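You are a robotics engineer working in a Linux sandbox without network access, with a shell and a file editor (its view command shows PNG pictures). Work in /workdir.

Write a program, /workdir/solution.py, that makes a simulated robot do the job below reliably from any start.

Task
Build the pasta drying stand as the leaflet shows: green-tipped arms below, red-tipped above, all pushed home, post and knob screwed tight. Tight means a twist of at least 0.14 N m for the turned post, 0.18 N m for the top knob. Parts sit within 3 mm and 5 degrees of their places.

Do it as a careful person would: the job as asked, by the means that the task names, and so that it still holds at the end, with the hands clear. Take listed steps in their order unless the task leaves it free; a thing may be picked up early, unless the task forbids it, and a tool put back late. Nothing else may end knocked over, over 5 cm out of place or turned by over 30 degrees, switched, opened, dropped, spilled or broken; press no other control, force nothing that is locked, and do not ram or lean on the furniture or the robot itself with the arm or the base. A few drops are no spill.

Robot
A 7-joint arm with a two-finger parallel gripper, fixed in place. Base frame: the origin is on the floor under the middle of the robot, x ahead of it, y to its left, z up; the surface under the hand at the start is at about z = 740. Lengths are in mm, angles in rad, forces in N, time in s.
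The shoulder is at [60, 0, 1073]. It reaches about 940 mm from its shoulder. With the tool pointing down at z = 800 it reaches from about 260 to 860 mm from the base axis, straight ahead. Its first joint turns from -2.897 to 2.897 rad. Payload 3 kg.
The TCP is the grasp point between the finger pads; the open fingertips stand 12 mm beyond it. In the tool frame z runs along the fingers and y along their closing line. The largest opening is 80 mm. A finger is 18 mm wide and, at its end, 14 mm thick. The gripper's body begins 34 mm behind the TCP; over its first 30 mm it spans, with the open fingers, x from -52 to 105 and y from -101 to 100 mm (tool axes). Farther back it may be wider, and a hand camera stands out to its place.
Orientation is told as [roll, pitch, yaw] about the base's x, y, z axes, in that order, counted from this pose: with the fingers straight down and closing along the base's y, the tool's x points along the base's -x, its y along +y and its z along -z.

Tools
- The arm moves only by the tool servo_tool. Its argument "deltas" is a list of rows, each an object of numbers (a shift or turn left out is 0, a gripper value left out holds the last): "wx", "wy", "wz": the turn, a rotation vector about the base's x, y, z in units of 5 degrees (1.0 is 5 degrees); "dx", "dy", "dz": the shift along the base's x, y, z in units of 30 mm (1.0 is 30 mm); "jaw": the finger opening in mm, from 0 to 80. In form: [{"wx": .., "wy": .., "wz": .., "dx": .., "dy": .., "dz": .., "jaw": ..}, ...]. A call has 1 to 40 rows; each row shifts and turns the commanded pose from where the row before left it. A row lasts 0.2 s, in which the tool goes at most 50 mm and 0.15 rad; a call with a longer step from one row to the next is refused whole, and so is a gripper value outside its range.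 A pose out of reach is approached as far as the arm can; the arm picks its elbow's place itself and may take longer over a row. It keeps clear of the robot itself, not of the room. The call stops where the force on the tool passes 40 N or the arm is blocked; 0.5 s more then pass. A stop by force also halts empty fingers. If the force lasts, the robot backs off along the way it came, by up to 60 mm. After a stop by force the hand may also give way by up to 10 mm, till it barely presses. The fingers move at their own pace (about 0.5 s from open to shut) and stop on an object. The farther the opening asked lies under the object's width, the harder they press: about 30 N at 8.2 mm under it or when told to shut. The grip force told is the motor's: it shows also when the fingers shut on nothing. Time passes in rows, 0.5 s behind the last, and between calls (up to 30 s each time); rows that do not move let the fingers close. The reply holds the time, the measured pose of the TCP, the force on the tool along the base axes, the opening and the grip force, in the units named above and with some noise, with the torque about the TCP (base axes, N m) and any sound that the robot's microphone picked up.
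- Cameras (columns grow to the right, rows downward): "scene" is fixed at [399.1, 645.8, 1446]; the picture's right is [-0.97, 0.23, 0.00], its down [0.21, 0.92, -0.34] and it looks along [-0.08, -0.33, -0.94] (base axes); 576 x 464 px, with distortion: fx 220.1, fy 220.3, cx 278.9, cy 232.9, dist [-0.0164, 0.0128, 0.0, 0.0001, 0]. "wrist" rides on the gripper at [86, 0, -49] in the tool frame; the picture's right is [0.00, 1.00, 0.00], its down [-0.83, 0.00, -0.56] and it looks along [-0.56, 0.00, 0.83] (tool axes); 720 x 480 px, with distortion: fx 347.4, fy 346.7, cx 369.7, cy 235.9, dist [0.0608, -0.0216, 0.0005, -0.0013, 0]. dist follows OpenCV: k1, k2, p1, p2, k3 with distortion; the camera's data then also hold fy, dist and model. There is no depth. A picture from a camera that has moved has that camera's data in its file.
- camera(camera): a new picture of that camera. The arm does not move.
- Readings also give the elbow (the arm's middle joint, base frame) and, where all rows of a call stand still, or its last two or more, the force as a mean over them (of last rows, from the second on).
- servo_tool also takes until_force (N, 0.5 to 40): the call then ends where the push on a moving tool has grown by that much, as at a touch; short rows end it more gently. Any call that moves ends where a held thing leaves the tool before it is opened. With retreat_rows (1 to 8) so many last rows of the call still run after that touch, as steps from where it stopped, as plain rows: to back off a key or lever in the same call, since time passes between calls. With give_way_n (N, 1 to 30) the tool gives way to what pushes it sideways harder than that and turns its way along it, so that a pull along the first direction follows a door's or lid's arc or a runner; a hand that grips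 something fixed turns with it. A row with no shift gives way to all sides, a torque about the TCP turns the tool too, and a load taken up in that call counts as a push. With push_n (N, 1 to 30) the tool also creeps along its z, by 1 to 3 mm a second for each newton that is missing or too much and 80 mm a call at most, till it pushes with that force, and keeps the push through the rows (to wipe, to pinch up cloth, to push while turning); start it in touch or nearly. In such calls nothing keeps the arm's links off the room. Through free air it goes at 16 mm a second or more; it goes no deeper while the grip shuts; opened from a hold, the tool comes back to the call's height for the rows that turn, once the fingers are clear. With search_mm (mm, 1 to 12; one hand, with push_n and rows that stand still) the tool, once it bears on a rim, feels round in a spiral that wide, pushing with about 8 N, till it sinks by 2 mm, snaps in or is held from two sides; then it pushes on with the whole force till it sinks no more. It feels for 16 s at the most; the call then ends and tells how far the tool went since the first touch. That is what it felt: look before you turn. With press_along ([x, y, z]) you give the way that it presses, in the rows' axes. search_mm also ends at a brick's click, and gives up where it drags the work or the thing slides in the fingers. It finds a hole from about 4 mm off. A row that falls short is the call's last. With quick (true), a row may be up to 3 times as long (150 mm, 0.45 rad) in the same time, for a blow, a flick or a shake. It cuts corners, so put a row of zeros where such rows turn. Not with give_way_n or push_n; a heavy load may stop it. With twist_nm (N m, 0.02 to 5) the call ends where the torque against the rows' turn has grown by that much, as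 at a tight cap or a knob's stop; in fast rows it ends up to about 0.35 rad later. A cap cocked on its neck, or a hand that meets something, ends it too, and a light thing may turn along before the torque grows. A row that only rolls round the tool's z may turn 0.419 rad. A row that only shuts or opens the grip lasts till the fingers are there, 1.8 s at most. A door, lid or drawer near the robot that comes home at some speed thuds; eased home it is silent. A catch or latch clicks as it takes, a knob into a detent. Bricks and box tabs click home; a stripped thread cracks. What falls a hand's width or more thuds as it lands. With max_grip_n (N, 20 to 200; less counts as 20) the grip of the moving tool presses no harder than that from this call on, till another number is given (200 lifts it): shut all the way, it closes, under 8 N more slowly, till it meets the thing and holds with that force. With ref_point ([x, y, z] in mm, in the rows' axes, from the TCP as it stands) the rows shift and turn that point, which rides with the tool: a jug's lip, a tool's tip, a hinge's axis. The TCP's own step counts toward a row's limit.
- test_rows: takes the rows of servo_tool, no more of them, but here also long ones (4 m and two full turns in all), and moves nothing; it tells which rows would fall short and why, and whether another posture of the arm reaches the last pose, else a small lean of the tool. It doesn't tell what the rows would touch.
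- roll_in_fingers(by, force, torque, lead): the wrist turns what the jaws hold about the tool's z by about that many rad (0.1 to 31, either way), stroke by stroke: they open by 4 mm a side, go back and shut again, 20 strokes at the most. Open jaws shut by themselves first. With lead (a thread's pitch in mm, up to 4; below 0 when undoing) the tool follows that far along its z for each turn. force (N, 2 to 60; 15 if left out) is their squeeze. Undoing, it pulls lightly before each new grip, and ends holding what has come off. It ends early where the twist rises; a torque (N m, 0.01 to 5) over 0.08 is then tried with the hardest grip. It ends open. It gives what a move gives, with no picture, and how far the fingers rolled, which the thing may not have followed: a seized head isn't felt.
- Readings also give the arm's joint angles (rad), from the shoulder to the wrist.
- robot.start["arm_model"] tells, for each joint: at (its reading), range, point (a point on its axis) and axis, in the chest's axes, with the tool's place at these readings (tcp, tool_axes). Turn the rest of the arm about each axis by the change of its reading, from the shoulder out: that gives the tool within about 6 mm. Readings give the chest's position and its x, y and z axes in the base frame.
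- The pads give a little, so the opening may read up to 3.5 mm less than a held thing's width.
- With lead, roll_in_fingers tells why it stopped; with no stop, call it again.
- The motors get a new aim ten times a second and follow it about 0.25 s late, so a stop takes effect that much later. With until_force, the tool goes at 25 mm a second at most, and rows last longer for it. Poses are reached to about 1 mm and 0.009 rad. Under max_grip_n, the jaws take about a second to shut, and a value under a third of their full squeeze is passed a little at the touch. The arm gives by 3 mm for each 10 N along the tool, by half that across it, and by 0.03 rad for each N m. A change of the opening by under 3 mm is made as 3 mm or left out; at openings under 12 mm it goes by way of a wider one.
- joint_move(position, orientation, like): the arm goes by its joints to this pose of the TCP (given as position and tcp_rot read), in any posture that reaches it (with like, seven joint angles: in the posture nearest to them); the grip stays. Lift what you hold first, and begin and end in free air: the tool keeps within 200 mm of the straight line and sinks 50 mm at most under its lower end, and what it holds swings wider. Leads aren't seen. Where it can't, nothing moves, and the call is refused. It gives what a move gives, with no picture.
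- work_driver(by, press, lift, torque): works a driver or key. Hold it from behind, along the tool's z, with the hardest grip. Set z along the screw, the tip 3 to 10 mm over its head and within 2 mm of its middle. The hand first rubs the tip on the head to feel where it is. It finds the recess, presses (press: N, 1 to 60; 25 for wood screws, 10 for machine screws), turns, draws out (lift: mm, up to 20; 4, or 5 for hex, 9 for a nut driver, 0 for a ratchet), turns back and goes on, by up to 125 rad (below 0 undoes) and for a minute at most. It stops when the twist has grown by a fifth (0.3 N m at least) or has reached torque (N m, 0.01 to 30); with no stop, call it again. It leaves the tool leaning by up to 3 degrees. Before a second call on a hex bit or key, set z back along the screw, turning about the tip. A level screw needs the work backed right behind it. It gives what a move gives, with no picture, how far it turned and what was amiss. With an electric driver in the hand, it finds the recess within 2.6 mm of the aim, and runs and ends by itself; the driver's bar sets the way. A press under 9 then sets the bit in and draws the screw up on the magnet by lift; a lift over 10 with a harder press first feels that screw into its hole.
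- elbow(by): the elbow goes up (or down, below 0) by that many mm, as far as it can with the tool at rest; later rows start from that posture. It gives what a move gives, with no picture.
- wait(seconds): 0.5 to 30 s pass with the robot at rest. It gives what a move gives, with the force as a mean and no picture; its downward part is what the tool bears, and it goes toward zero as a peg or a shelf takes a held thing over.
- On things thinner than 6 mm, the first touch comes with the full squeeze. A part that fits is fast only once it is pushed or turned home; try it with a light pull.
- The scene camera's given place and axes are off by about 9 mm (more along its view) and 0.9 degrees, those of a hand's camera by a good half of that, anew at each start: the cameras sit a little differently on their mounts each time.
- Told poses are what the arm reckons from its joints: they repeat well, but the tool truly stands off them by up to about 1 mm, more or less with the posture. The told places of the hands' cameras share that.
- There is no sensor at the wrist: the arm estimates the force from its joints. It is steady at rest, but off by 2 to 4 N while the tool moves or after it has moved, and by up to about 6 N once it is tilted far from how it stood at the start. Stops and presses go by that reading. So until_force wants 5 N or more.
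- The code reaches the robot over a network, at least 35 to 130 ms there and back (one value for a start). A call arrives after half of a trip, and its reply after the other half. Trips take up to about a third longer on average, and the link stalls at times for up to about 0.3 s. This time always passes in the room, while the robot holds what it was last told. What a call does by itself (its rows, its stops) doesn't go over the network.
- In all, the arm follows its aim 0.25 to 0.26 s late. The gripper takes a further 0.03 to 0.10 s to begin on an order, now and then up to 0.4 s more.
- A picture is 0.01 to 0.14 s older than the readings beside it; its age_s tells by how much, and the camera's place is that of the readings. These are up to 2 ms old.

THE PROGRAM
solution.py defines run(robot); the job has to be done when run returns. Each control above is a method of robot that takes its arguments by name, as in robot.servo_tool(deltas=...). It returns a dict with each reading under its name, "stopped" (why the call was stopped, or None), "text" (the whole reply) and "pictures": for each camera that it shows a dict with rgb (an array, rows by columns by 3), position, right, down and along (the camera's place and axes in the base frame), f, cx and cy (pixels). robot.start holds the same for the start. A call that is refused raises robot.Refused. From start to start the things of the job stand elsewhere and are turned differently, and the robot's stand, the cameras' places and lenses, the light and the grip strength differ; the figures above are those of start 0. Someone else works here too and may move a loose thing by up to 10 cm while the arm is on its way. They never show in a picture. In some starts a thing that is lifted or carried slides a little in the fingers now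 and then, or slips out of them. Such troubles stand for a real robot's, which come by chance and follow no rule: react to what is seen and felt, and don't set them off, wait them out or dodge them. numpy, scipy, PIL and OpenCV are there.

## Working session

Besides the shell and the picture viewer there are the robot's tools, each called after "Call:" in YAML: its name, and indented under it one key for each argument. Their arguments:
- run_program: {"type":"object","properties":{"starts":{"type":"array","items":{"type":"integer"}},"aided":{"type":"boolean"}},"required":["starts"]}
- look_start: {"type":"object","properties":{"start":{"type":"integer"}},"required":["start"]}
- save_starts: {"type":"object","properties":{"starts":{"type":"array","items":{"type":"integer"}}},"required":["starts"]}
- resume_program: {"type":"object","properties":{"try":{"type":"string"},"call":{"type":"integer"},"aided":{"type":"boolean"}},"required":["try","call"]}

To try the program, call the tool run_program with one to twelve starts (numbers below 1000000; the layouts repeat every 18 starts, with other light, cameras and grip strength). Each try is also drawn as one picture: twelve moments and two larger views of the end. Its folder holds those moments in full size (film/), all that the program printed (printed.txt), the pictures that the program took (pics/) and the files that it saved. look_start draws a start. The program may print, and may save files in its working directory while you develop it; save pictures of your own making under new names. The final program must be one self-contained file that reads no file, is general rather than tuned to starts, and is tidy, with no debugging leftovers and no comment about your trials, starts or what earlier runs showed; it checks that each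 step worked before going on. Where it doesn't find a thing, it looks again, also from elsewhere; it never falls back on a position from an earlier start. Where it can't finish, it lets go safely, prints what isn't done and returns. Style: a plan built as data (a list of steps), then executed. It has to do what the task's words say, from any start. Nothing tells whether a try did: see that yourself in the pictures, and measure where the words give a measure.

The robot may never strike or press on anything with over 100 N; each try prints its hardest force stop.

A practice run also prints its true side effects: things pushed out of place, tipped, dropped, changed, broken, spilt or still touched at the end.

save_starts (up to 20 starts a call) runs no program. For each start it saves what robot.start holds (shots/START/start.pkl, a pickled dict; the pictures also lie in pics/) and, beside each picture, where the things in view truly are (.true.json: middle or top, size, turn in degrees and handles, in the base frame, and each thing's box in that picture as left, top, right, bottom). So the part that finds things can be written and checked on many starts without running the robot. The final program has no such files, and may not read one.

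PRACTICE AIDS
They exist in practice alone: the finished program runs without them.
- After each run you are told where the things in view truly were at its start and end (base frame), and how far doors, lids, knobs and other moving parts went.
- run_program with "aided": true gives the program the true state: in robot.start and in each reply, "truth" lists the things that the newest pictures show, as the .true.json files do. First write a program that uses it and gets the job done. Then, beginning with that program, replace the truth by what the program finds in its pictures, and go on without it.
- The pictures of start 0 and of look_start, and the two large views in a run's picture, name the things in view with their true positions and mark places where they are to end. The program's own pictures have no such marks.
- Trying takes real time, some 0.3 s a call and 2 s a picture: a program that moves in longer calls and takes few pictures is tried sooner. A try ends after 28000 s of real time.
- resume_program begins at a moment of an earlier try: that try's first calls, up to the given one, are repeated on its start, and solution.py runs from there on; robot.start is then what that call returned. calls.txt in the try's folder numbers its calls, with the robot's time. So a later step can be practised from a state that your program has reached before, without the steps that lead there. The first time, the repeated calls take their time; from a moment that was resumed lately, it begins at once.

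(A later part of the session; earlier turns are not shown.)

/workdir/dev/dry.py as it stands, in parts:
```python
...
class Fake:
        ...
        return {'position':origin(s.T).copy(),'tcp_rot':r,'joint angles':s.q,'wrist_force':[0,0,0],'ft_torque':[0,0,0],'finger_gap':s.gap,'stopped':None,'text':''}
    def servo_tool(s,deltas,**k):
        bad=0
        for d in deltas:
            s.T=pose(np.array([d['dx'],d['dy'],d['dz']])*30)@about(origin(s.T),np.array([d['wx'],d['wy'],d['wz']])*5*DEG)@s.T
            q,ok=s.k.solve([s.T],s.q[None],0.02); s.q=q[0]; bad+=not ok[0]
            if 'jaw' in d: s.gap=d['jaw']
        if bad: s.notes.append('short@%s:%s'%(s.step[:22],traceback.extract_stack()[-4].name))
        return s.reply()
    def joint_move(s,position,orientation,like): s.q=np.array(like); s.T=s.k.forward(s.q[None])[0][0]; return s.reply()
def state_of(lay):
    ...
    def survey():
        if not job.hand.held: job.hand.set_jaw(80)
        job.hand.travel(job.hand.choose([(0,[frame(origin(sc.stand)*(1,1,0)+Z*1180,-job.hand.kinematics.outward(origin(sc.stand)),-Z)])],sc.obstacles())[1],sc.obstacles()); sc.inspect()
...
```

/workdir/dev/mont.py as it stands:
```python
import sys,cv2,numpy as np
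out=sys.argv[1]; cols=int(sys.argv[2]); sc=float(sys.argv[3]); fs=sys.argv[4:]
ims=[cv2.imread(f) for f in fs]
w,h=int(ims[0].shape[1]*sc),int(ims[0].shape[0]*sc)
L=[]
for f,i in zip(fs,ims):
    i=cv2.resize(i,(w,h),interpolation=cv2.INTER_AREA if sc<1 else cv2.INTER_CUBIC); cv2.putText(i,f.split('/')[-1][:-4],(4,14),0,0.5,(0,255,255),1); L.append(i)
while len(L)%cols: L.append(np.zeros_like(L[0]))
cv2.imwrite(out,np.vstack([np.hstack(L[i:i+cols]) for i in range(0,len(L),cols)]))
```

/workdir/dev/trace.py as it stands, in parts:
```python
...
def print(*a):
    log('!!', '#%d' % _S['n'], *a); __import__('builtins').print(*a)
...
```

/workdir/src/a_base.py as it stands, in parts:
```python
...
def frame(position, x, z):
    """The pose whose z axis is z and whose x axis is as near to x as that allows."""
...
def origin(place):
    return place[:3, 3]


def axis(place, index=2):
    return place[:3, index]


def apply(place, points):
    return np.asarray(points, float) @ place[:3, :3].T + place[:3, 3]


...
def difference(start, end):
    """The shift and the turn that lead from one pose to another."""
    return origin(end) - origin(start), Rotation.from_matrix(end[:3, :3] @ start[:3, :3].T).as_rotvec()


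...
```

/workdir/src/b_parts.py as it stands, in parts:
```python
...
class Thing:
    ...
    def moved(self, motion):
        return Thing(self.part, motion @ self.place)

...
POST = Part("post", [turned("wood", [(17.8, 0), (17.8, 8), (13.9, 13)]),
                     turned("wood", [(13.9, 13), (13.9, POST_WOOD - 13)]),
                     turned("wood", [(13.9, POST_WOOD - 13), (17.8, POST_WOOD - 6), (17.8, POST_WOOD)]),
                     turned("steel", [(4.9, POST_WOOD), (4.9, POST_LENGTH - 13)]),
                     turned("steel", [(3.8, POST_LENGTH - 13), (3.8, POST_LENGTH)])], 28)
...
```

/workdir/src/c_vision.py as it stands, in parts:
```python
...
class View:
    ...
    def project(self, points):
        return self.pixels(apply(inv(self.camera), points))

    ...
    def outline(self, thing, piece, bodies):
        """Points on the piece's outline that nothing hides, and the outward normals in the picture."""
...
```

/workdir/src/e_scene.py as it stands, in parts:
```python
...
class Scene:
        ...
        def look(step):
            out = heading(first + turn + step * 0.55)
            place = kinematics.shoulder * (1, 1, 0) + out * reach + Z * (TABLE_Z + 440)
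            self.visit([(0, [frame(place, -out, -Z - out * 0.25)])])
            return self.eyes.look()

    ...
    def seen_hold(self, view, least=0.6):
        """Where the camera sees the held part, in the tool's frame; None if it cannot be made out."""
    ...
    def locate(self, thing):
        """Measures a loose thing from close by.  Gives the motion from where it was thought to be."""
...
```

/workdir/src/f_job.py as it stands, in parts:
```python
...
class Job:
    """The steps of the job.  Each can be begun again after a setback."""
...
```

Call:
run_program:
  starts: [437,438,439,440,441,442]

```text
start 437: the program ran to its end; ended at 1216 s after 625 calls; force stops 0; side effects: none; picture: runs/067_start437/film.png
truly, at the start (base frame, mm): marble foot middle [238.0, 551.0, 758.0], turned 163.0 degrees; arm hub middle [272.0, 339.0, 768.0], turned 73.0 degrees; long green-tipped arm middle [-20.0, 819.0, 764.0], turned -45.0 degrees; long green-tipped arm middle [10.0, 789.0, 764.0], turned -45.0 degrees; long green-tipped arm middle [40.0, 759.0, 764.0], turned -45.0 degrees; long green-tipped arm middle [69.0, 730.0, 764.0], turned -45.0 degrees; short red-tipped arm middle [447.0, 352.0, 764.0], turned -45.0 degrees; short red-tipped arm middle [477.0, 322.0, 764.0], turned -45.0 degrees; short red-tipped arm middle [506.0, 293.0, 764.0], turned -45.0 degrees; short red-tipped arm middle [536.0, 263.0, 764.0], turned -45.0 degrees; turned post middle [120.0, 663.0, 758.0], turned 27.0 degrees; top knob middle [438.0, 553.0, 757.0], turned -134.0 degrees
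truly, at the end (base frame, mm): marble foot middle [228.0, 549.0, 758.0], turned 166.0 degrees; arm hub middle [228.0, 549.0, 935.0], turned 70.0 degrees; long green-tipped arm middle [141.0, 581.0, 921.0], turned 70.0 degrees; long green-tipped arm middle [260.0, 636.0, 921.0], turned -20.0 degrees; long green-tipped arm middle [196.0, 462.0, 919.0], turned 160.0 degrees; long green-tipped arm middle [315.0, 518.0, 920.0], turned -110.0 degrees; short red-tipped arm middle [196.0, 615.0, 943.0], turned 26.0 degrees; short red-tipped arm middle [161.0, 519.0, 943.0], turned 114.0 degrees; short red-tipped arm middle [293.0, 581.0, 943.0], turned -64.0 degrees; short red-tipped arm middle [257.0, 483.0, 943.0], turned -156.0 degrees; turned post middle [228.0, 549.0, 869.0], turned 165.0 degrees; top knob middle [228.0, 549.0, 980.0], turned -145.0 degrees
The stand is built.

start 438: the program ran to its end; ended at 1200 s after 591 calls; force stops 0; side effects: none; picture: runs/067_start438/film.png
truly, at the start (base frame, mm): marble foot middle [283.0, 510.0, 758.0], turned -45.0 degrees; arm hub middle [357.0, 684.0, 768.0], turned -9.0 degrees; long green-tipped arm middle [-20.0, 819.0, 764.0], turned -45.0 degrees; long green-tipped arm middle [10.0, 789.0, 764.0], turned -45.0 degrees; long green-tipped arm middle [39.0, 759.0, 764.0], turned -45.0 degrees; long green-tipped arm middle [69.0, 730.0, 764.0], turned -45.0 degrees; short red-tipped arm middle [447.0, 352.0, 764.0], turned -45.0 degrees; short red-tipped arm middle [477.0, 323.0, 764.0], turned -45.0 degrees; short red-tipped arm middle [506.0, 293.0, 764.0], turned -45.0 degrees; short red-tipped arm middle [536.0, 263.0, 764.0], turned -45.0 degrees; turned post middle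 [132.0, 630.0, 758.0], turned -86.0 degrees; top knob middle [208.0, 739.0, 757.0], turned -95.0 degrees
truly, at the end (base frame, mm): marble foot middle [229.0, 552.0, 758.0], turned -37.0 degrees; arm hub middle [229.0, 552.0, 935.0], turned -18.0 degrees; long green-tipped arm middle [141.0, 581.0, 922.0], turned 71.0 degrees; long green-tipped arm middle [260.0, 639.0, 921.0], turned -19.0 degrees; long green-tipped arm middle [200.0, 464.0, 921.0], turned 162.0 degrees; long green-tipped arm middle [317.0, 523.0, 920.0], turned -108.0 degrees; short red-tipped arm middle [196.0, 617.0, 943.0], turned 27.0 degrees; short red-tipped arm middle [164.0, 520.0, 943.0], turned 116.0 degrees; short red-tipped arm middle [294.0, 586.0, 943.0], turned -62.0 degrees; short red-tipped arm middle [262.0, 487.0, 943.0], turned -153.0 degrees; turned post middle [229.0, 552.0, 869.0], turned 168.0 degrees; top knob middle [229.0, 552.0, 980.0], turned -118.0 degrees
The stand is built.

start 439: the program ran to its end; ended at 1204 s after 578 calls; force stops 0; side effects: none; picture: runs/067_start439/film.png
truly, at the start (base frame, mm): marble foot middle [213.0, 411.0, 758.0], turned -61.0 degrees; arm hub middle [329.0, 551.0, 768.0], turned 21.0 degrees; long green-tipped arm middle [-20.0, 819.0, 764.0], turned -45.0 degrees; long green-tipped arm middle [10.0, 789.0, 764.0], turned -45.0 degrees; long green-tipped arm middle [40.0, 759.0, 764.0], turned -45.0 degrees; long green-tipped arm middle [69.0, 730.0, 764.0], turned -45.0 degrees; short red-tipped arm middle [447.0, 352.0, 764.0], turned -45.0 degrees; short red-tipped arm middle [477.0, 322.0, 764.0], turned -45.0 degrees; short red-tipped arm middle [506.0, 293.0, 764.0], turned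 -45.0 degrees; short red-tipped arm middle [536.0, 263.0, 764.0], turned -45.0 degrees; turned post middle [182.0, 712.0, 758.0], turned 67.0 degrees; top knob middle [283.0, 620.0, 757.0], turned 157.0 degrees
truly, at the end (base frame, mm): marble foot middle [201.0, 514.0, 758.0], turned -59.0 degrees; arm hub middle [201.0, 514.0, 935.0], turned 23.0 degrees; long green-tipped arm middle [164.0, 599.0, 919.0], turned 23.0 degrees; long green-tipped arm middle [116.0, 477.0, 918.0], turned 113.0 degrees; long green-tipped arm middle [286.0, 550.0, 918.0], turned -67.0 degrees; long green-tipped arm middle [238.0, 429.0, 921.0], turned -156.0 degrees; short red-tipped arm middle [133.0, 540.0, 943.0], turned 69.0 degrees; short red-tipped arm middle [227.0, 581.0, 943.0], turned -21.0 degrees; short red-tipped arm middle [174.0, 446.0, 943.0], turned 158.0 degrees; short red-tipped arm middle [269.0, 487.0, 943.0], turned -112.0 degrees; turned post middle [201.0, 514.0, 869.0], turned 103.0 degrees; top knob middle [201.0, 514.0, 980.0], turned 172.0 degrees
The stand is built.

start 440: the program ran to its end; ended at 1260 s after 597 calls; force stops 0; side effects: none; picture: runs/067_start440/film.png
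truly, at the start (base frame, mm): marble foot middle [450.0, 328.0, 758.0], turned 142.0 degrees; arm hub middle [591.0, 153.0, 768.0], turned -8.0 degrees; long green-tipped arm middle [565.0, 643.0, 764.0], turned -90.0 degrees; long green-tipped arm middle [565.0, 601.0, 764.0], turned -90.0 degrees; long green-tipped arm middle [565.0, 559.0, 764.0], turned -90.0 degrees; long green-tipped arm middle [565.0, 517.0, 764.0], turned -90.0 degrees; short red-tipped arm middle [565.0, -17.0, 764.0], turned -90.0 degrees; short red-tipped arm middle [565.0, -59.0, 764.0], turned -90.0 degrees; short red-tipped arm middle [565.0, -101.0, 764.0], turned -90.0 degrees; short red-tipped arm middle [565.0, -143.0, 764.0], turned -90.0 degrees; turned post middle [653.0, 463.0, 758.0], turned 179.0 degrees; top knob middle [666.0, 80.0, 757.0], turned -18.0 degrees
truly, at the end (base frame, mm): marble foot middle [469.0, 337.0, 758.0], turned 138.0 degrees; arm hub middle [469.0, 337.0, 935.0], turned 31.0 degrees; long green-tipped arm middle [548.0, 385.0, 921.0], turned -58.0 degrees; long green-tipped arm middle [421.0, 416.0, 920.0], turned 32.0 degrees; long green-tipped arm middle [517.0, 258.0, 921.0], turned -149.0 degrees; long green-tipped arm middle [390.0, 288.0, 920.0], turned 121.0 degrees; short red-tipped arm middle [484.0, 408.0, 943.0], turned -11.0 degrees; short red-tipped arm middle [398.0, 352.0, 943.0], turned 78.0 degrees; short red-tipped arm middle [540.0, 320.0, 943.0], turned -103.0 degrees; short red-tipped arm middle [450.0, 267.0, 943.0], turned 164.0 degrees; turned post middle [469.0, 337.0, 869.0], turned -25.0 degrees; top knob middle [469.0, 337.0, 980.0], turned -13.0 degrees
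The stand is built.

start 441: the program ran to its end; ended at 364 s after 218 calls; force stops 0; side effects: pasta post is still touched; picture: runs/067_start441/film.png
truly, at the start (base frame, mm): marble foot middle [325.0, 458.0, 758.0], turned 136.0 degrees; arm hub middle [578.0, 557.0, 768.0], turned -74.0 degrees; long green-tipped arm middle [157.0, 784.0, 764.0], turned -45.0 degrees; long green-tipped arm middle [187.0, 754.0, 764.0], turned -45.0 degrees; long green-tipped arm middle [216.0, 724.0, 764.0], turned -45.0 degrees; long green-tipped arm middle [246.0, 694.0, 764.0], turned -45.0 degrees; short red-tipped arm middle [624.0, 317.0, 764.0], turned -45.0 degrees; short red-tipped arm middle [653.0, 287.0, 764.0], turned -45.0 degrees; short red-tipped arm middle [683.0, 258.0, 764.0], turned -45.0 degrees; short red-tipped arm middle [713.0, 228.0, 764.0], turned -45.0 degrees; turned post middle [437.0, 635.0, 758.0], turned -10.0 degrees; top knob middle [514.0, 312.0, 757.0], turned -138.0 degrees
truly, at the end (base frame, mm): marble foot middle [325.0, 458.0, 758.0], turned 136.0 degrees; arm hub middle [578.0, 557.0, 768.0], turned -74.0 degrees; long green-tipped arm middle [157.0, 784.0, 764.0], turned -45.0 degrees; long green-tipped arm middle [187.0, 754.0, 764.0], turned -45.0 degrees; long green-tipped arm middle [216.0, 724.0, 764.0], turned -45.0 degrees; long green-tipped arm middle [246.0, 694.0, 764.0], turned -45.0 degrees; short red-tipped arm middle [624.0, 317.0, 764.0], turned -45.0 degrees; short red-tipped arm middle [653.0, 287.0, 764.0], turned -45.0 degrees; short red-tipped arm middle [683.0, 258.0, 764.0], turned -45.0 degrees; short red-tipped arm middle [713.0, 228.0, 764.0], turned -45.0 degrees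; turned post middle [331.0, 447.0, 941.0], turned 86.0 degrees; top knob middle [514.0, 312.0, 757.0], turned -138.0 degrees
Setback in 'stand the post on the foot's stud': the post did not find its place
Setback in 'stand the post on the foot's stud': the foot is not where it was
Setback in 'stand the post on the foot's stud': the post did not find its place
Setback in 'stand the post on the foot's stud': the post did not find its place
Setback in 'stand the post on the foot's stud': the post did not find its place
Setback in 'stand the post on the foot's stud': there is no room for the hand
Setback in 'stand the post on the foot's stud': there is no room for the hand
Setback in 'stand the post on the foot's stud': there is no room for the hand
Setback in 'stand the post on the foot's stud': there is no room for the hand
The hand could not withdraw: there is no room for the hand
Not done: stand the post on the foot's stud; screw the post down by its pin; tighten the post; slide the hub onto the pin; set the knob on the pin; screw the knob down; tighten the knob; make room round the stand; push green-tipped arm 1 home; push green-tipped arm 2 home; push green-tipped arm 3 home; push green-tipped arm 4 home; push red-tipped arm 1 home; push red-tipped arm 2 home; push red-tipped arm 3 home; push red-tipped arm 4 home; check that the post and the knob are still tight; check that all the arms are still home

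start 442: the program ran to its end; ended at 1168 s after 568 calls; force stops 0; side effects: none; picture: runs/067_start442/film.png
truly, at the start (base frame, mm): marble foot middle [327.0, 364.0, 758.0], turned -35.0 degrees; arm hub middle [382.0, 542.0, 768.0], turned -57.0 degrees; long green-tipped arm middle [122.0, 748.0, 764.0], turned -45.0 degrees; long green-tipped arm middle [151.0, 718.0, 764.0], turned -45.0 degrees; long green-tipped arm middle [181.0, 689.0, 764.0], turned -45.0 degrees; long green-tipped arm middle [211.0, 659.0, 764.0], turned -45.0 degrees; short red-tipped arm middle [588.0, 281.0, 764.0], turned -45.0 degrees; short red-tipped arm middle [618.0, 252.0, 764.0], turned -45.0 degrees; short red-tipped arm middle [648.0, 222.0, 764.0], turned -45.0 degrees; short red-tipped arm middle [677.0, 192.0, 764.0], turned -45.0 degrees; turned post middle [313.0, 588.0, 758.0], turned -132.0 degrees; top knob middle [550.0, 355.0, 757.0], turned 43.0 degrees
truly, at the end (base frame, mm): marble foot middle [347.0, 444.0, 758.0], turned -31.0 degrees; arm hub middle [347.0, 444.0, 935.0], turned -35.0 degrees; long green-tipped arm middle [271.0, 498.0, 919.0], turned 55.0 degrees; long green-tipped arm middle [401.0, 520.0, 919.0], turned -36.0 degrees; long green-tipped arm middle [294.0, 369.0, 918.0], turned 145.0 degrees; long green-tipped arm middle [423.0, 392.0, 920.0], turned -125.0 degrees; short red-tipped arm middle [337.0, 517.0, 943.0], turned 7.0 degrees; short red-tipped arm middle [276.0, 431.0, 943.0], turned 100.0 degrees; short red-tipped arm middle [419.0, 459.0, 943.0], turned -78.0 degrees; short red-tipped arm middle [361.0, 373.0, 943.0], turned -168.0 degrees; turned post middle [347.0, 444.0, 869.0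], turned 116.0 degrees; top knob middle [347.0, 444.0, 980.0], turned 55.0 degrees
The stand is built.
```

View /workdir/runs/067_start441/film.png

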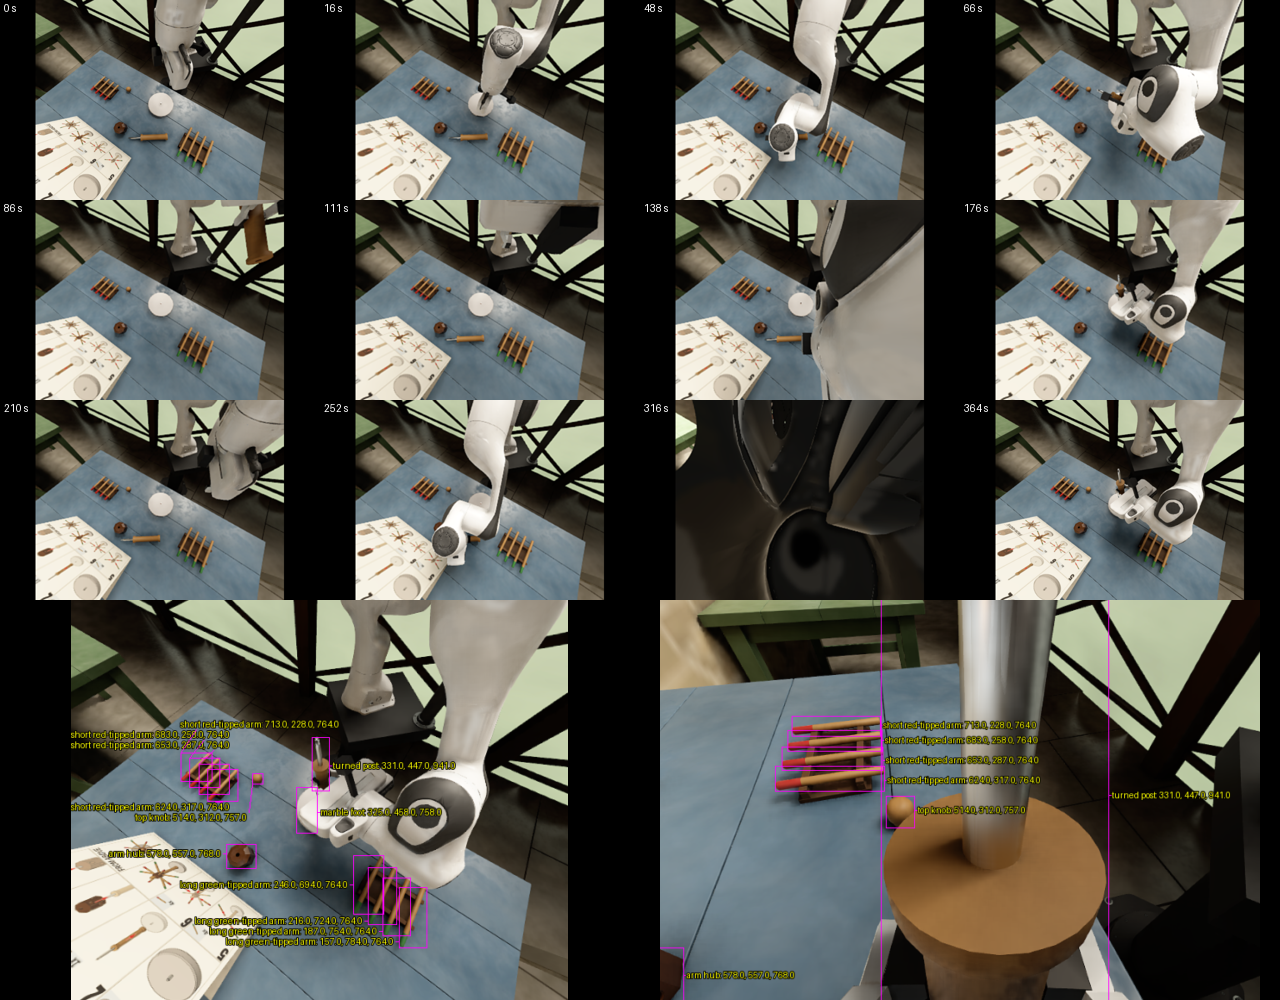

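```bash
cd /workdir; cat dev/camlist.py; awk '{printf "%s:%s:%s  ", $1,$2,$4} END {print ""}' runs/067_start441/calls.txt | sed 's/servo_tool/s/g; s/joint_move/J/g; s/camera/CAM/g' | fold -w 200; ls runs/067_start441/pics | grep wrist.png | tr '\n' ' '
```

```text
import sys,glob,json
r=sys.argv[1]; lo,hi=int(sys.argv[2]),int(sys.argv[3])
calls=[l.split() for l in open(f'/workdir/runs/{r}/calls.txt')]
files=iter(sorted(glob.glob(f'/workdir/runs/{r}/pics/*_wrist.json'),key=lambda f:int(f.split('/')[-1][:-11]))[1:])
for c in calls:
    s=f'{c[0]} {c[1]} {c[3][:5]}'
    if c[3]=='camera':
        f=next(files); s+=' ['+f.split('/')[-1][:-11]+'] '+str([round(v) for v in json.load(open(f))['position']])
    if lo<=int(c[0])<=hi: print(s,end='; ')
print()
1:0.8:s  2:3.1:J  3:3.2:CAM  4:5.1:J  5:5.2:CAM  6:8.1:J  7:8.2:CAM  8:10.2:J  9:10.4:CAM  10:16.2:J  11:16.4:CAM  12:18.1:J  13:18.2:CAM  14:21.2:J  15:21.4:CAM  16:23.7:J  17:23.9:CAM  18:27.7:J  19
:27.9:CAM  20:30.1:J  21:30.2:CAM  22:42.4:J  23:42.5:CAM  24:43.7:s  25:47.2:s  26:48.0:s  27:48.9:s  28:49.7:s  29:50.6:s  30:51.4:s  31:52.3:s  32:53.9:s  33:55.0:s  34:55.1:CAM  35:60.4:s  36:61.5
:s  37:63.6:s  38:65.6:J  39:67.4:J  40:68.4:s  41:68.6:CAM  42:74.3:s  43:76.0:s  44:76.8:s  45:78.8:s  46:80.3:s  47:81.4:s  48:83.7:J  49:83.8:CAM  50:85.7:J  51:85.8:CAM  52:88.7:J  53:88.8:CAM  5
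4:92.4:J  55:92.5:CAM  56:96.0:J  57:96.1:CAM  58:98.8:J  59:99.0:CAM  60:101.1:J  61:102.2:s  62:103.4:s  63:104.5:s  64:106.0:s  65:107.0:s  66:110.7:J  67:110.8:CAM  68:112.6:J  69:112.8:CAM  70:11
6.2:J  71:116.3:CAM  72:118.4:J  73:118.5:CAM  74:122.9:J  75:123.0:CAM  76:126.2:J  77:126.3:CAM  78:129.4:J  79:129.5:CAM  80:137.9:J  81:138.0:CAM  82:140.8:J  83:140.9:CAM  84:143.7:J  85:143.8:CA
M  86:147.0:J  87:147.2:CAM  88:148.3:s  89:151.8:s  90:152.7:s  91:153.5:s  92:155.2:s  93:156.3:s  94:156.5:CAM  95:161.7:s  96:162.7:s  97:164.7:s  98:166.7:J  99:168.5:J  100:169.6:s  101:169.7:CA
M  102:175.7:s  103:177.4:s  104:178.2:s  105:180.2:s  106:181.7:s  107:182.7:s  108:183.8:s  109:185.7:J  110:187.7:J  111:189.5:s  112:190.5:s  113:191.9:s  114:193.0:s  115:194.4:s  116:195.5:s  11
7:199.2:J  118:199.3:CAM  119:201.8:J  120:202.2:CAM  121:205.1:J  122:205.2:CAM  123:209.6:J  124:209.7:CAM  125:212.8:J  126:213.0:CAM  127:216.0:J  128:216.2:CAM  129:224.3:J  130:224.4:CAM  131:22
7.2:J  132:227.3:CAM  133:230.2:J  134:230.3:CAM  135:233.6:J  136:233.8:CAM  137:235.0:s  138:238.4:s  139:239.2:s  140:240.1:s  141:240.9:s  142:241.7:s  143:242.6:s  144:243.4:s  145:245.1:s  146:2
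46.1:s  147:246.3:CAM  148:251.7:s  149:252.8:s  150:254.9:s  151:256.8:J  152:258.7:J  153:259.8:s  154:259.9:CAM  155:265.0:s  156:265.8:s  157:266.7:s  158:267.5:s  159:268.4:s  160:269.2:s  161:27
0.9:s  162:271.7:s  163:273.8:s  164:275.2:s  165:276.2:s  166:277.3:s  167:279.2:J  168:281.2:J  169:283.1:s  170:284.2:s  171:285.7:s  172:286.8:s  173:288.0:s  174:289.1:s  175:292.9:J  176:293.1:C
AM  177:294.9:J  178:295.0:CAM  179:297.9:J  180:298.1:CAM  181:301.5:J  182:301.7:CAM  183:304.8:J  184:304.9:CAM  185:308.0:J  186:308.1:CAM  187:315.7:J  188:315.8:CAM  189:318.6:J  190:318.7:CAM  
191:321.6:J  192:321.7:CAM  193:324.7:J  194:324.8:CAM  195:325.9:s  196:329.4:s  197:330.2:s  198:331.1:s  199:332.0:s  200:332.8:s  201:333.7:s  202:334.5:s  203:336.1:s  204:337.2:s  205:337.4:CAM 
 206:342.9:s  207:344.1:s  208:346.1:s  209:348.1:J  210:349.9:J  211:351.0:s  212:351.1:CAM  213:357.0:s  214:358.6:s  215:359.5:s  216:361.5:s  217:363.0:s  218:364.0:s  
000_wrist.png 003_wrist.png 006_wrist.png 008_wrist.png 011_wrist.png 014_wrist.png 016_wrist.png 018_wrist.png 021_wrist.png 024_wrist.png 026_wrist.png 029_wrist.png 042_wrist.png 051_wrist.png 061_wrist.png 064_wrist.png 066_wrist.png 069_wrist.png 071_wrist.png 074_wrist.png 084_wrist.png 086_wrist.png 088_wrist.png 091_wrist.png 093_wrist.png 096_wrist.png 098_wrist.png 101_wrist.png 103_wrist.png 105_wrist.png 108_wrist.png 116_wrist.png 124_wrist.png 144_wrist.png 146_wrist.png 148_wrist.png 151_wrist.png 153_wrist.png 155_wrist.png 158_wrist.png 160_wrist.png 162_wrist.png 164_wrist.png 176_wrist.png 184_wrist.png 208_wrist.png 211_wrist.png 213_wrist.png 215_wrist.png 217_wrist.png 219_wrist.png 222_wrist.png 224_wrist.png 226_wrist.png 228_wrist.png 240_wrist.png 248_wrist.png 
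```

```bash
cd /workdir && P=runs/067_start441/pics; python3 dev/mont.py /tmp/m441.png 3 0.7 $P/029_wrist.png $P/042_wrist.png $P/051_wrist.png $P/108_wrist.png $P/116_wrist.png $P/124_wrist.png $P/176_wrist.png $P/184_wrist.png $P/248_wrist.png; cat dev/replay.py
```

```text
import sys, json, glob, pickle, resource, time, faulthandler, types
faulthandler.enable()
exec(''.join(open(f).read() for f in sorted(glob.glob('/workdir/src/*.py'))))
from PIL import Image
run_dir, start = sys.argv[1], int(sys.argv[2])
def load(f):
    d = json.load(open(f[:-4] + '.json')); d['rgb'] = np.array(Image.open(f).convert('RGB')); return d
files = sorted(glob.glob(f'/workdir/runs/{run_dir}/pics/*_wrist.png'))
st = dict(pickle.load(open(f'/workdir/shots/{start%18}/start.pkl', 'rb')), stopped=None)
pics = iter(files[1:])
robot = types.SimpleNamespace(start=st, Refused=KeyError, camera=lambda camera: dict(pictures=dict(wrist=load(next(pics)))))
job = Job(robot)
Scene.visit = lambda *a: 0
def mem(tag): print(tag, 'peak MB', resource.getrusage(resource.RUSAGE_SELF).ru_maxrss // 1024, 'cpu %.1f' % time.process_time(), flush=True)
mem('loaded')
for name in ('sweep', 'chart', 'calibrate', 'find'):
    def w(fn, name=name):
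        def f(*a, **k):
            r = fn(*a, **k); mem(name); return r
        return f
    setattr(Scene, name, w(getattr(Scene, name)))
job.scene.survey()
print([(t.part.name[:5], t.middle.round(1).tolist()) for t in job.scene.loose], origin(job.scene.stand))
```

View /tmp/m441.png

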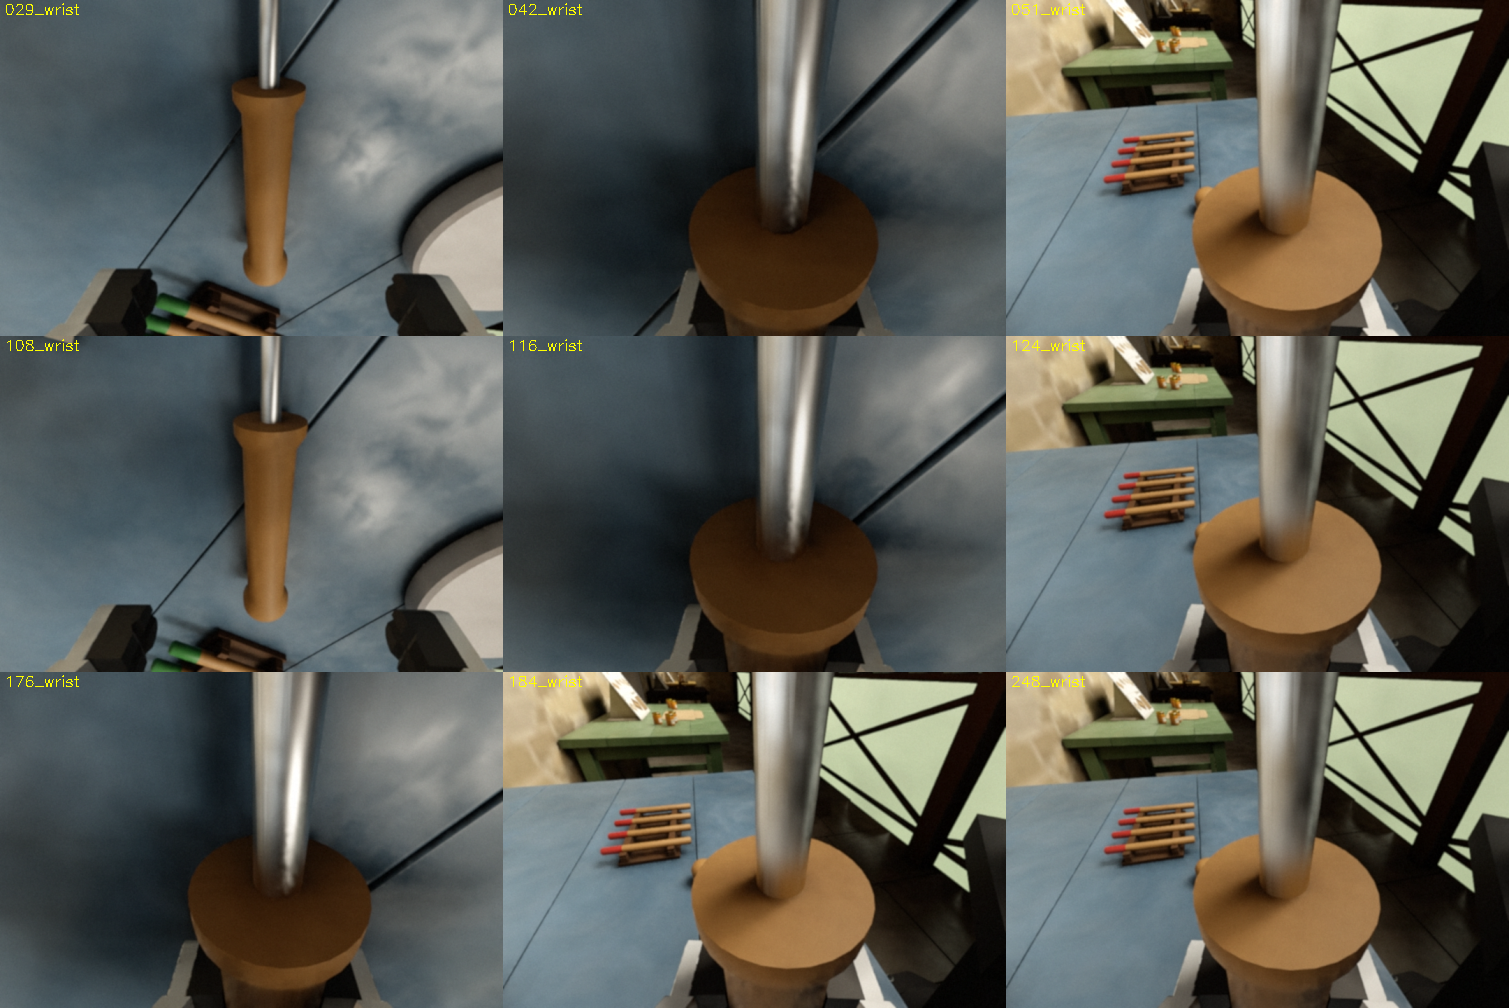

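```bash
cd /workdir && python3 dev/replay.py 067_start441 441 | tail -2; P=runs/067_start441/pics; python3 dev/mont.py /tmp/m441b.png 4 0.52 $P/003_wrist.png $P/006_wrist.png $P/008_wrist.png $P/011_wrist.png $P/014_wrist.png $P/016_wrist.png $P/018_wrist.png $P/021_wrist.png $P/024_wrist.png $P/026_wrist.png $P/069_wrist.png $P/071_wrist.png
```

```text
find peak MB 365 cpu 10.8
[('post', [436.4, 635.0, 758.0]), ('green', [156.1, 783.3, 764.0]), ('green', [185.7, 753.8, 764.0]), ('green', [215.6, 724.1, 764.0]), ('green', [245.3, 694.3, 764.0]), ('red-t', [711.8, 228.2, 764.0]), ('red-t', [622.7, 317.1, 764.0]), ('red-t', [682.3, 257.9, 764.0]), ('red-t', [652.5, 287.5, 764.0]), ('hub', [576.6, 556.9, 768.0]), ('knob', [513.6, 313.1, 757.0])] [324.42512305 458.57702313 740.        ]
```

View /tmp/m441b.png

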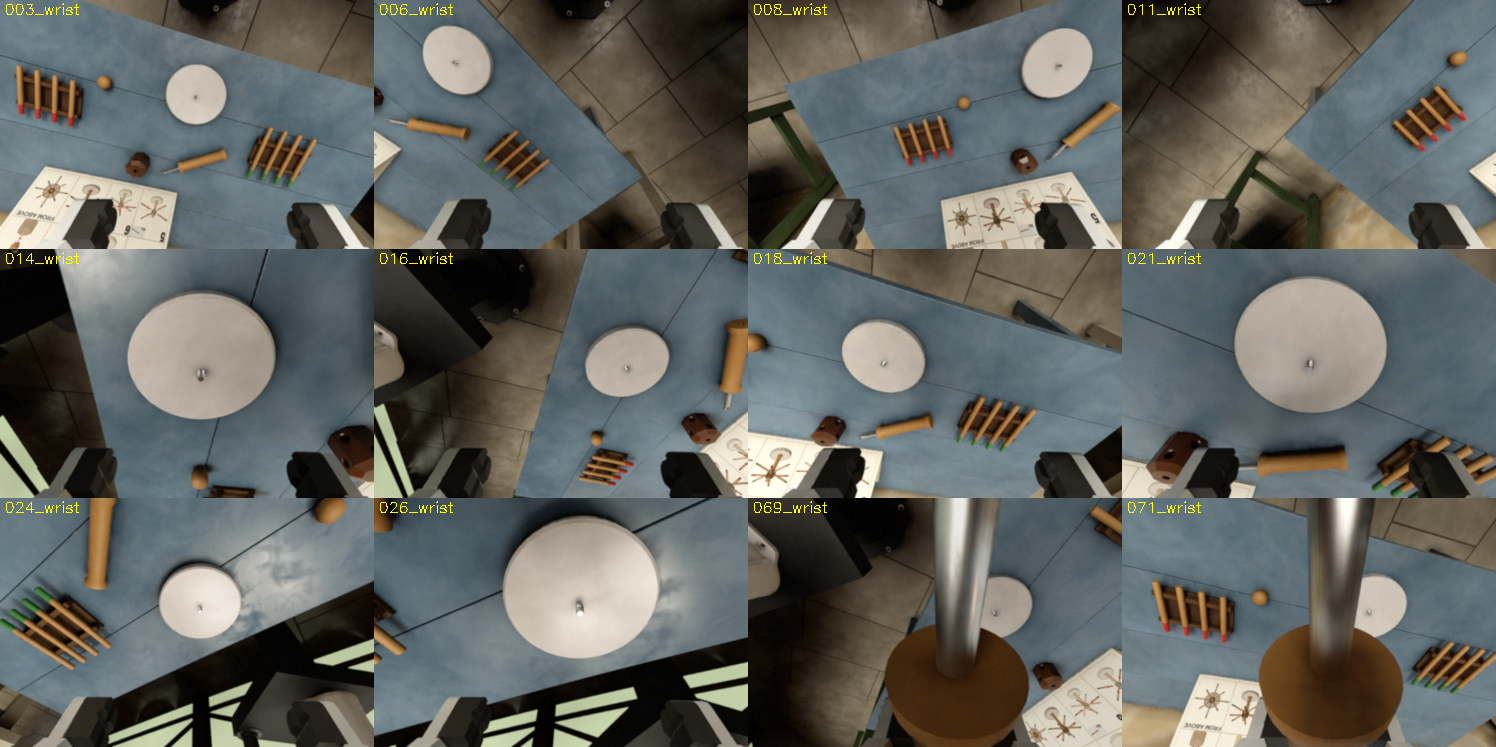

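```bash
cd /workdir && cat > dev/hold.py <<'EOF'
# hold.py RUN pic_hover pic_taken pic_over ... : the in-hand fit of the post
import sys, json, glob, pickle, types, os
exec(''.join(open(f).read() for f in sorted(glob.glob('/workdir/src/*.py'))))
np.set_printoptions(precision=2, suppress=True, linewidth=200)
from PIL import Image
def load(f):
    d = json.load(open(f[:-4] + '.json')); d['rgb'] = np.array(Image.open(f).convert('RGB')); return d
def setup(run_dir):
    start = int(run_dir.split('start')[1])
    files = sorted(glob.glob(f'/workdir/runs/{run_dir}/pics/*_wrist.png'), key=lambda f: int(os.path.basename(f).split('_')[0]))
    st = dict(pickle.load(open(f'/workdir/shots/{start%18}/start.pkl', 'rb')), stopped=None)
    box = {'pics': iter(files[1:])}
    robot = types.SimpleNamespace(start=st, Refused=KeyError, camera=lambda camera: dict(pictures=dict(wrist=load(next(box['pics'])))))
    job = Job(robot); job.scene.visit = lambda *a: 0
    job.scene.survey()
    def view(n):
        box['pics'] = iter([f'/workdir/runs/{run_dir}/pics/{n:03d}_wrist.png']); return job.eyes.look()
    return job, view, box, files
def draw(view, things, name):
    img = cv2.resize(view.rgb.astype(np.uint8), None, fx=1, fy=1).copy()
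    for thing, colour in things:
        bodies = [(t, p) for t in [thing] + [h for h in view.hand_things if h.part.name == 'fingers'] for p in t.part.pieces]
        for piece in thing.part.pieces:
            pts, _ = view.outline(thing, piece, bodies)
            for x, y in view.project(pts) if len(pts) else []: cv2.circle(img, (int(round(x)), int(round(y))), 1, colour, -1)
    Image.fromarray(img).save(name)
if __name__ == '__main__':
    job, view, box, files = setup(sys.argv[1]); hover, taken, over = map(int, sys.argv[2:5])
    print('mount', origin(job.eyes.mount), np.degrees(difference(np.eye(4), job.eyes.mount)[1]))
    s, hand = job.scene, job.hand
    post = [t for t in s.loose if t.part is POST][0]
    box['pics'] = iter([f'/workdir/runs/{sys.argv[1]}/pics/{hover:03d}_wrist.png']); s.locate(post)
    hand.gap = 27; v = view(taken)
    held = inv(v.tool) @ post.place
    hand.held = Thing(POST, frame(origin(held) * (1, 0, 1), -Z, axis(held) * (1, 0, 1)))
    print('held', origin(hand.held.place), axis(hand.held.place))
    bf = job.eyes.best_fit
    def best_fit(*a, **k):
        r = bf(*a, **k); m = inv(a[0][0].tool) @ r.motion @ a[0][0].tool
        print('   fit spread', a[4], 'n', len(a[2]), 'shift', origin(m), 'turn', np.degrees(difference(np.eye(4), m)[1]), 'share %.2f' % r.share, {k: round(x, 2) for k, x in r.support.items()}); return r
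    job.eyes.best_fit = best_fit
    for n in (taken, over):
        v = view(n); seen = s.seen_hold(v)
        print(n, None if seen is None else (difference(hand.held.place, seen)[0], np.degrees(difference(hand.held.place, seen)[1])))
        draw(v, [(hand.held.moved(v.tool), (0, 255, 0))] + ([(Thing(POST, v.tool @ seen), (255, 0, 255))] if seen is not None else []), f'/tmp/hold_{n}.png')
EOF
python3 dev/hold.py 067_start441 29 42 51 && python3 dev/mont.py /tmp/m.png 2 1 /tmp/hold_42.png /tmp/hold_51.png
```

```text
mount [-2.96 -3.62 15.91] [-0.   -1.01 -0.68]
held [-99.7   -0.     0.54] [ 1. -0. -0.]
   fit spread (6, 0.7, 3, 0, 0, 0.5) n 1 shift [ 0.26 -0.01  0.73] turn [-0.   -0.    0.27] share 0.73 {'wood': np.float64(0.72), 'steel': np.float64(0.75)}
   fit spread (6, 0.7, 3, 0, 4, 0.5) n 1 shift [ 0.37 -0.13 -0.24] turn [ 0.   -1.32  0.45] share 0.75 {'wood': np.float64(0.72), 'steel': np.float64(0.79)}
   fit spread (6, 0.7, 3, 0, 0, 0.5) n 48 shift [ 0.23 -0.04  0.79] turn [-0.   -0.    0.33] share 0.74 {'wood': np.float64(0.72), 'steel': np.float64(0.76)}
   fit spread (6, 0.7, 3, 0, 4, 0.5) n 48 shift [ 0.32 -0.11  0.04] turn [ 0.05 -1.06  0.45] share 0.76 {'wood': np.float64(0.73), 'steel': np.float64(0.79)}
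42 (array([ 0.26, -0.49,  0.73]), array([-0.  , -0.  ,  0.27]))
   fit spread (6, 0.7, 3, 0, 0, 0.5) n 1 shift [0.32 0.31 0.64] turn [-0.  -0.  -0.1] share 0.75 {'wood': np.float64(0.58), 'steel': np.float64(0.96)}
   fit spread (6, 0.7, 3, 0, 4, 0.5) n 1 shift [0.29 0.33 0.75] turn [-0.    0.14 -0.13] share 0.75 {'wood': np.float64(0.58), 'steel': np.float64(0.95)}
51 (array([0.32, 0.48, 0.64]), array([ 0. , -0. , -0.1]))
```

View /tmp/m.png

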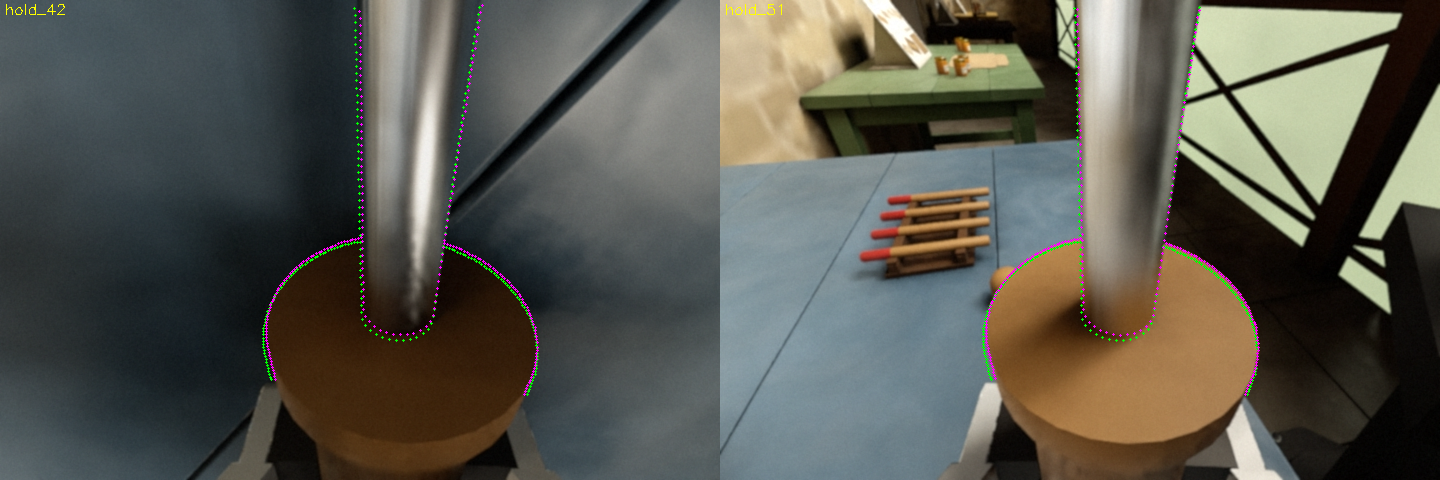

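```bash
cd /workdir && cat > /tmp/h2.py <<'EOF'
import sys; sys.argv = ['x']; __name__ = 'm'
exec(open('/workdir/dev/hold.py').read())
job, view, box, files = setup('067_start441')
print('stand', origin(job.scene.stand))
held = frame((-99.7, 0, 0.54), -Z, X)
for n in (42, 51, 124, 184, 248):
    v = view(n); p = v.tool @ held
    print(n, 'tool', origin(v.tool), 'z', axis(v.tool), 'post end', origin(p), 'axis', axis(p), 'middle', apply(p, Z * 106.5))
EOF
python3 /tmp/h2.py; cat dev/trace.py | head -80
```

```text
stand [324.43 458.58 740.  ]
42 tool [430.49 636.2  758.41] z [-0.  0. -1.] post end [332.2  652.92 758.  ] axis [ 0.99 -0.17 -0.  ] middle [437.19 635.06 757.86]
51 tool [324.53 458.02 911.22] z [ 0.5  -0.87 -0.  ] post end [324.76 457.94 811.52] axis [ 0. -0.  1.] middle [324.81 457.53 918.02]
124 tool [323.9  459.01 910.1 ] z [ 0.5  -0.86 -0.  ] post end [324.16 458.77 810.4 ] axis [ 0. -0.  1.] middle [324.17 458.52 916.9 ]
184 tool [324.31 459.74 911.19] z [ 0.5  -0.87 -0.  ] post end [324.44 459.21 811.49] axis [0. 0. 1.] middle [324.59 459.28 917.99]
248 tool [324.59 459.34 910.07] z [ 0.5  -0.87 -0.  ] post end [324.66 459.06 810.37] axis [ 0. -0.  1.] middle [324.87 458.86 916.87]


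# ---- dev tracing
import traceback as _tb
_S = dict(truth={}, job=None, n=0, depth=0, views=[])
def _f(v, d=1): return np.round(np.asarray(v, float), d).tolist()
def _t(): return _S['job'].hand.reply['t'] if _S['job'] else 0
class _Robot:
    def __init__(s, r): s._r = r; s.start = r.start; s.Refused = r.Refused
    def __getattr__(s, name):
        fn = getattr(s._r, name)
        def call(**kw):
            _S['n'] += 1
            try: r = fn(**kw)
            except s.Refused as e: log('   REFUSED #%d' % _S['n'], name, e, _f(_S['job'].hand.joints, 2), _f(kw.get('like', 0), 2), _f(kw.get('position', 0), 0)); raise
            if name == 'camera':
                _S['truth'] = r.get('truth', []); _S['pic'] = r['pictures'][kw['camera']]
            else:
                odd = [l for l in r['text'].split('\n') if any(w in l for w in ('sound', 'heard', 'thud', 'click', 'crack'))]
                if name == 'roll_in_fingers' or r['stopped'] or odd:
                    log('     #%d' % _S['n'], name, {k: v for k, v in kw.items() if k not in ('deltas', 'like', 'orientation', 'position')}, 'p', r['position'], 'F', r['wrist_force'], 'T', r['ft_torque'], 'gap', r['finger_gap'],
                        re.findall(r'rolled: \S+', r['text']), (r['stopped'] or '')[:40], odd)
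            return r
        return call
def _near(thing):
    key = {FOOT: 'foot', POST: 'post', HUB: 'hub', KNOB: 'knob', GREEN: 'green', RED: 'red', LEAFLET: 'leaflet'}[thing.part]
    c = [t for t in _S['truth'] if key in t['name']]
    if not c: return None
    return min(c, key=lambda t: norm(np.array(t['centre']) - thing.middle))
def _err(thing):
    t = _near(thing)
    if t is None: return 'unseen'
    e = thing.middle - t['centre']
    if thing.part is FOOT: e[2] += 7
    s = 'err %s' % _f(e)
    if thing.part is HUB: s += ' yaw %.1f' % wrap(bearing(axis(thing.place, 0)) / DEG - t['yaw'], 90)
    elif abs(axis(thing.place)[2]) < .7: s += ' yaw %.1f' % wrap(bearing(axis(thing.place)) / DEG - t['yaw'] - (90 if thing.part in HOLES else 0), 180 if thing.part in HOLES else 360)
    return s + ' tilt %.1f/%s' % (np.degrees(np.arccos(np.clip(axis(thing.place)[2], -1, 1))), t['tilt'])
def _wrap(cls, name, after):
    fn = getattr(cls, name)
    def w(self, *a, **k):
        try: r = fn(self, *a, **k)
        except Setback:
            if 'fit' in _S and name != 'survey': log('   x', name, '#%d' % _S['n'], _q())
            raise
        try: after(self, r, *a)
        except Exception: log(_tb.format_exc())
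        return r
    setattr(cls, name, w)
def _after_look(self, v):
    _S['views'].append(dict(pic=_S['pic'], tool=v.tool, gap=self.hand.gap, n=_S['n'], truth=_S['truth'], mount=self.mount, balance=self.balance,
        held=self.hand.held and (self.hand.held.part.name, self.hand.held.place), stand=_S['job'].scene.stand, built=[(t.part.name, t.place) for t in _S['job'].scene.built]))
    if _S['truth']: _S.setdefault('all', {}).update({(t['name'], tuple(t['centre'])): t for t in _S['truth']})
def _after_fit(self, fit, *a): _S['fit'] = fit
def _q(): return {k[:2]: round(float(v), 2) for k, v in _S['fit'].support.items()}
def _after_survey(self, r):
    keep = _S['truth']; _S['truth'] = list(_S.pop('all', {}).values())
    log('   survey:', '; '.join(t.part.name[:4] + ' ' + _err(t).split(' tilt')[0][4:] for t in self.standing[:1] + self.loose), 'leaflet', _f(origin(self.leaflet[0].place), 0), _f(bearing(axis(self.leaflet[0].place, 0)) / DEG, 0), 'true', (_near(self.leaflet[0]) or {}).get('centre'))
    _S['truth'] = keep
_wrap(Eyes, 'look', _after_look); _wrap(Eyes, 'fit', _after_fit); _wrap(Eyes, 'best_fit', _after_fit); _wrap(Scene, 'survey', _after_survey)
_wrap(Scene, 'sweep', lambda s, v: log('   sweep', [(round(bearing(s.hand.kinematics.outward(origin(w.tool))) / DEG), round(float(w.maps['table'].mean()), 2)) for w in v]))
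_wrap(Scene, 'calibrate', lambda s, v, *a: log('   calib', _q(), _f(origin(s.eyes.mount)), _f(difference(np.eye(4), s.eyes.mount)[1] / DEG), 'bal', _f(s.eyes.balance, 2)))
_wrap(Scene, 'fit_stand', lambda s, f, v, *a: log('   stand', len(v), _q(), _f(origin(s.stand)[:2]), _err(s.standing[min(len(s.built) - 1, 2)])))
_wrap(Scene, 'locate', lambda s, m, t: log('   locate #%d' % _S['n'], t.part.name[:5], _q(), 'moved', _f(t.middle - apply(inv(m), t.middle)), _err(t)))
_wrap(Job, 'gauge', lambda s, r, a: log('   gauge #%d' % _S['n'], _q(), 'gap %.1f' % r[0], _err(r[1]), 'true gap', _true_gap(r[1]), 'z', (_near(r[1]) or {'centre': [0] * 3})['centre'][2], _twists()))
_wrap(Job, 'arm_gap', lambda s, r, a: log('   arm_gap', 'MISS' if r is None else round(r, 1)))
_wrap(Scene, 'confirm_top', lambda s, v, *a: log('   top', s.built[-1].part.name, _q(), 'over seat %.1f' % v, _err(s.standing[-1])))
_wrap(Scene, 'inspect', lambda s, v, *a: log('   inspect', [round(float(w.hole_evidence(s.standing[2])), 1) for w in v] if len(s.built) > 2 else '', _twists()))
_wrap(Scene, 'foot_shift', lambda s, d, v, *a: log('   foot #%d' % _S['n'], _q(), 'shift', _f(d[:2]), _err(s.standing[0].moved(pose(d))), 'F', _f(s.hand.force)))
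_wrap(Scene, 'seen_hold', lambda s, d, v, *a: log('   hold #%d' % _S['n'], _q(), 'none') if d is None else log('   hold #%d' % _S['n'], _q(), 'end', _f(origin(s.hand.held.place)), 'seen', _f(origin(d)), 'pitch %.1f' % (difference(s.hand.held.place, d)[1][1] / DEG), _err(Thing(s.hand.held.part, v.tool @ d)), 'gap', s.hand.gap, s.hand.reply['finger_force']))
_wrap(Scene, 'examine', lambda s, r, t: log('   examine #%d' % _S['n'], t.part.name[:5], _q(), _f(t.middle), _err(t)))
_wrap(Hand, 'release', lambda s, r, o: o - s.gap > 1.05 and log('   short open #%d' % _S['n'], o, s.gap))
_wrap(Job, 'wring', lambda s, r, *a: log('   twist #%d %.2f' % (_S['n'], r)))
_wrap(Job, 'hover', lambda s, r, *a: log('   hover #%d' % _S['n'], r[0].part.name[:5], _f(origin(inv(r[1].tool) @ r[0].place)), 'lean', _f(axis(r[1].tool), 2), 'open', r[1].opening, 'cost %.0f' % r[1].cost))
_wrap(Job, 'lay_down', lambda s, r: log('   laid #%d' % _S['n'], _f(s.scene.loose[-1].middle)))
def _twists():
    y = {t['name'][-4:]: t['yaw'] for t in _S['truth']}
    return 'foot %s post-foot %.0f knob-post %.0f hub %s' % (y.get('foot'), wrap(y.get('post', 0) - y.get('foot', 0), 360), wrap(y.get('knob', 0) - y.get('post', 0), 360), y.get(' hub'))
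def _true_gap(thing):
    t, h = _near(thing), [t for t in _S['truth'] if 'hub' in t['name']]
```

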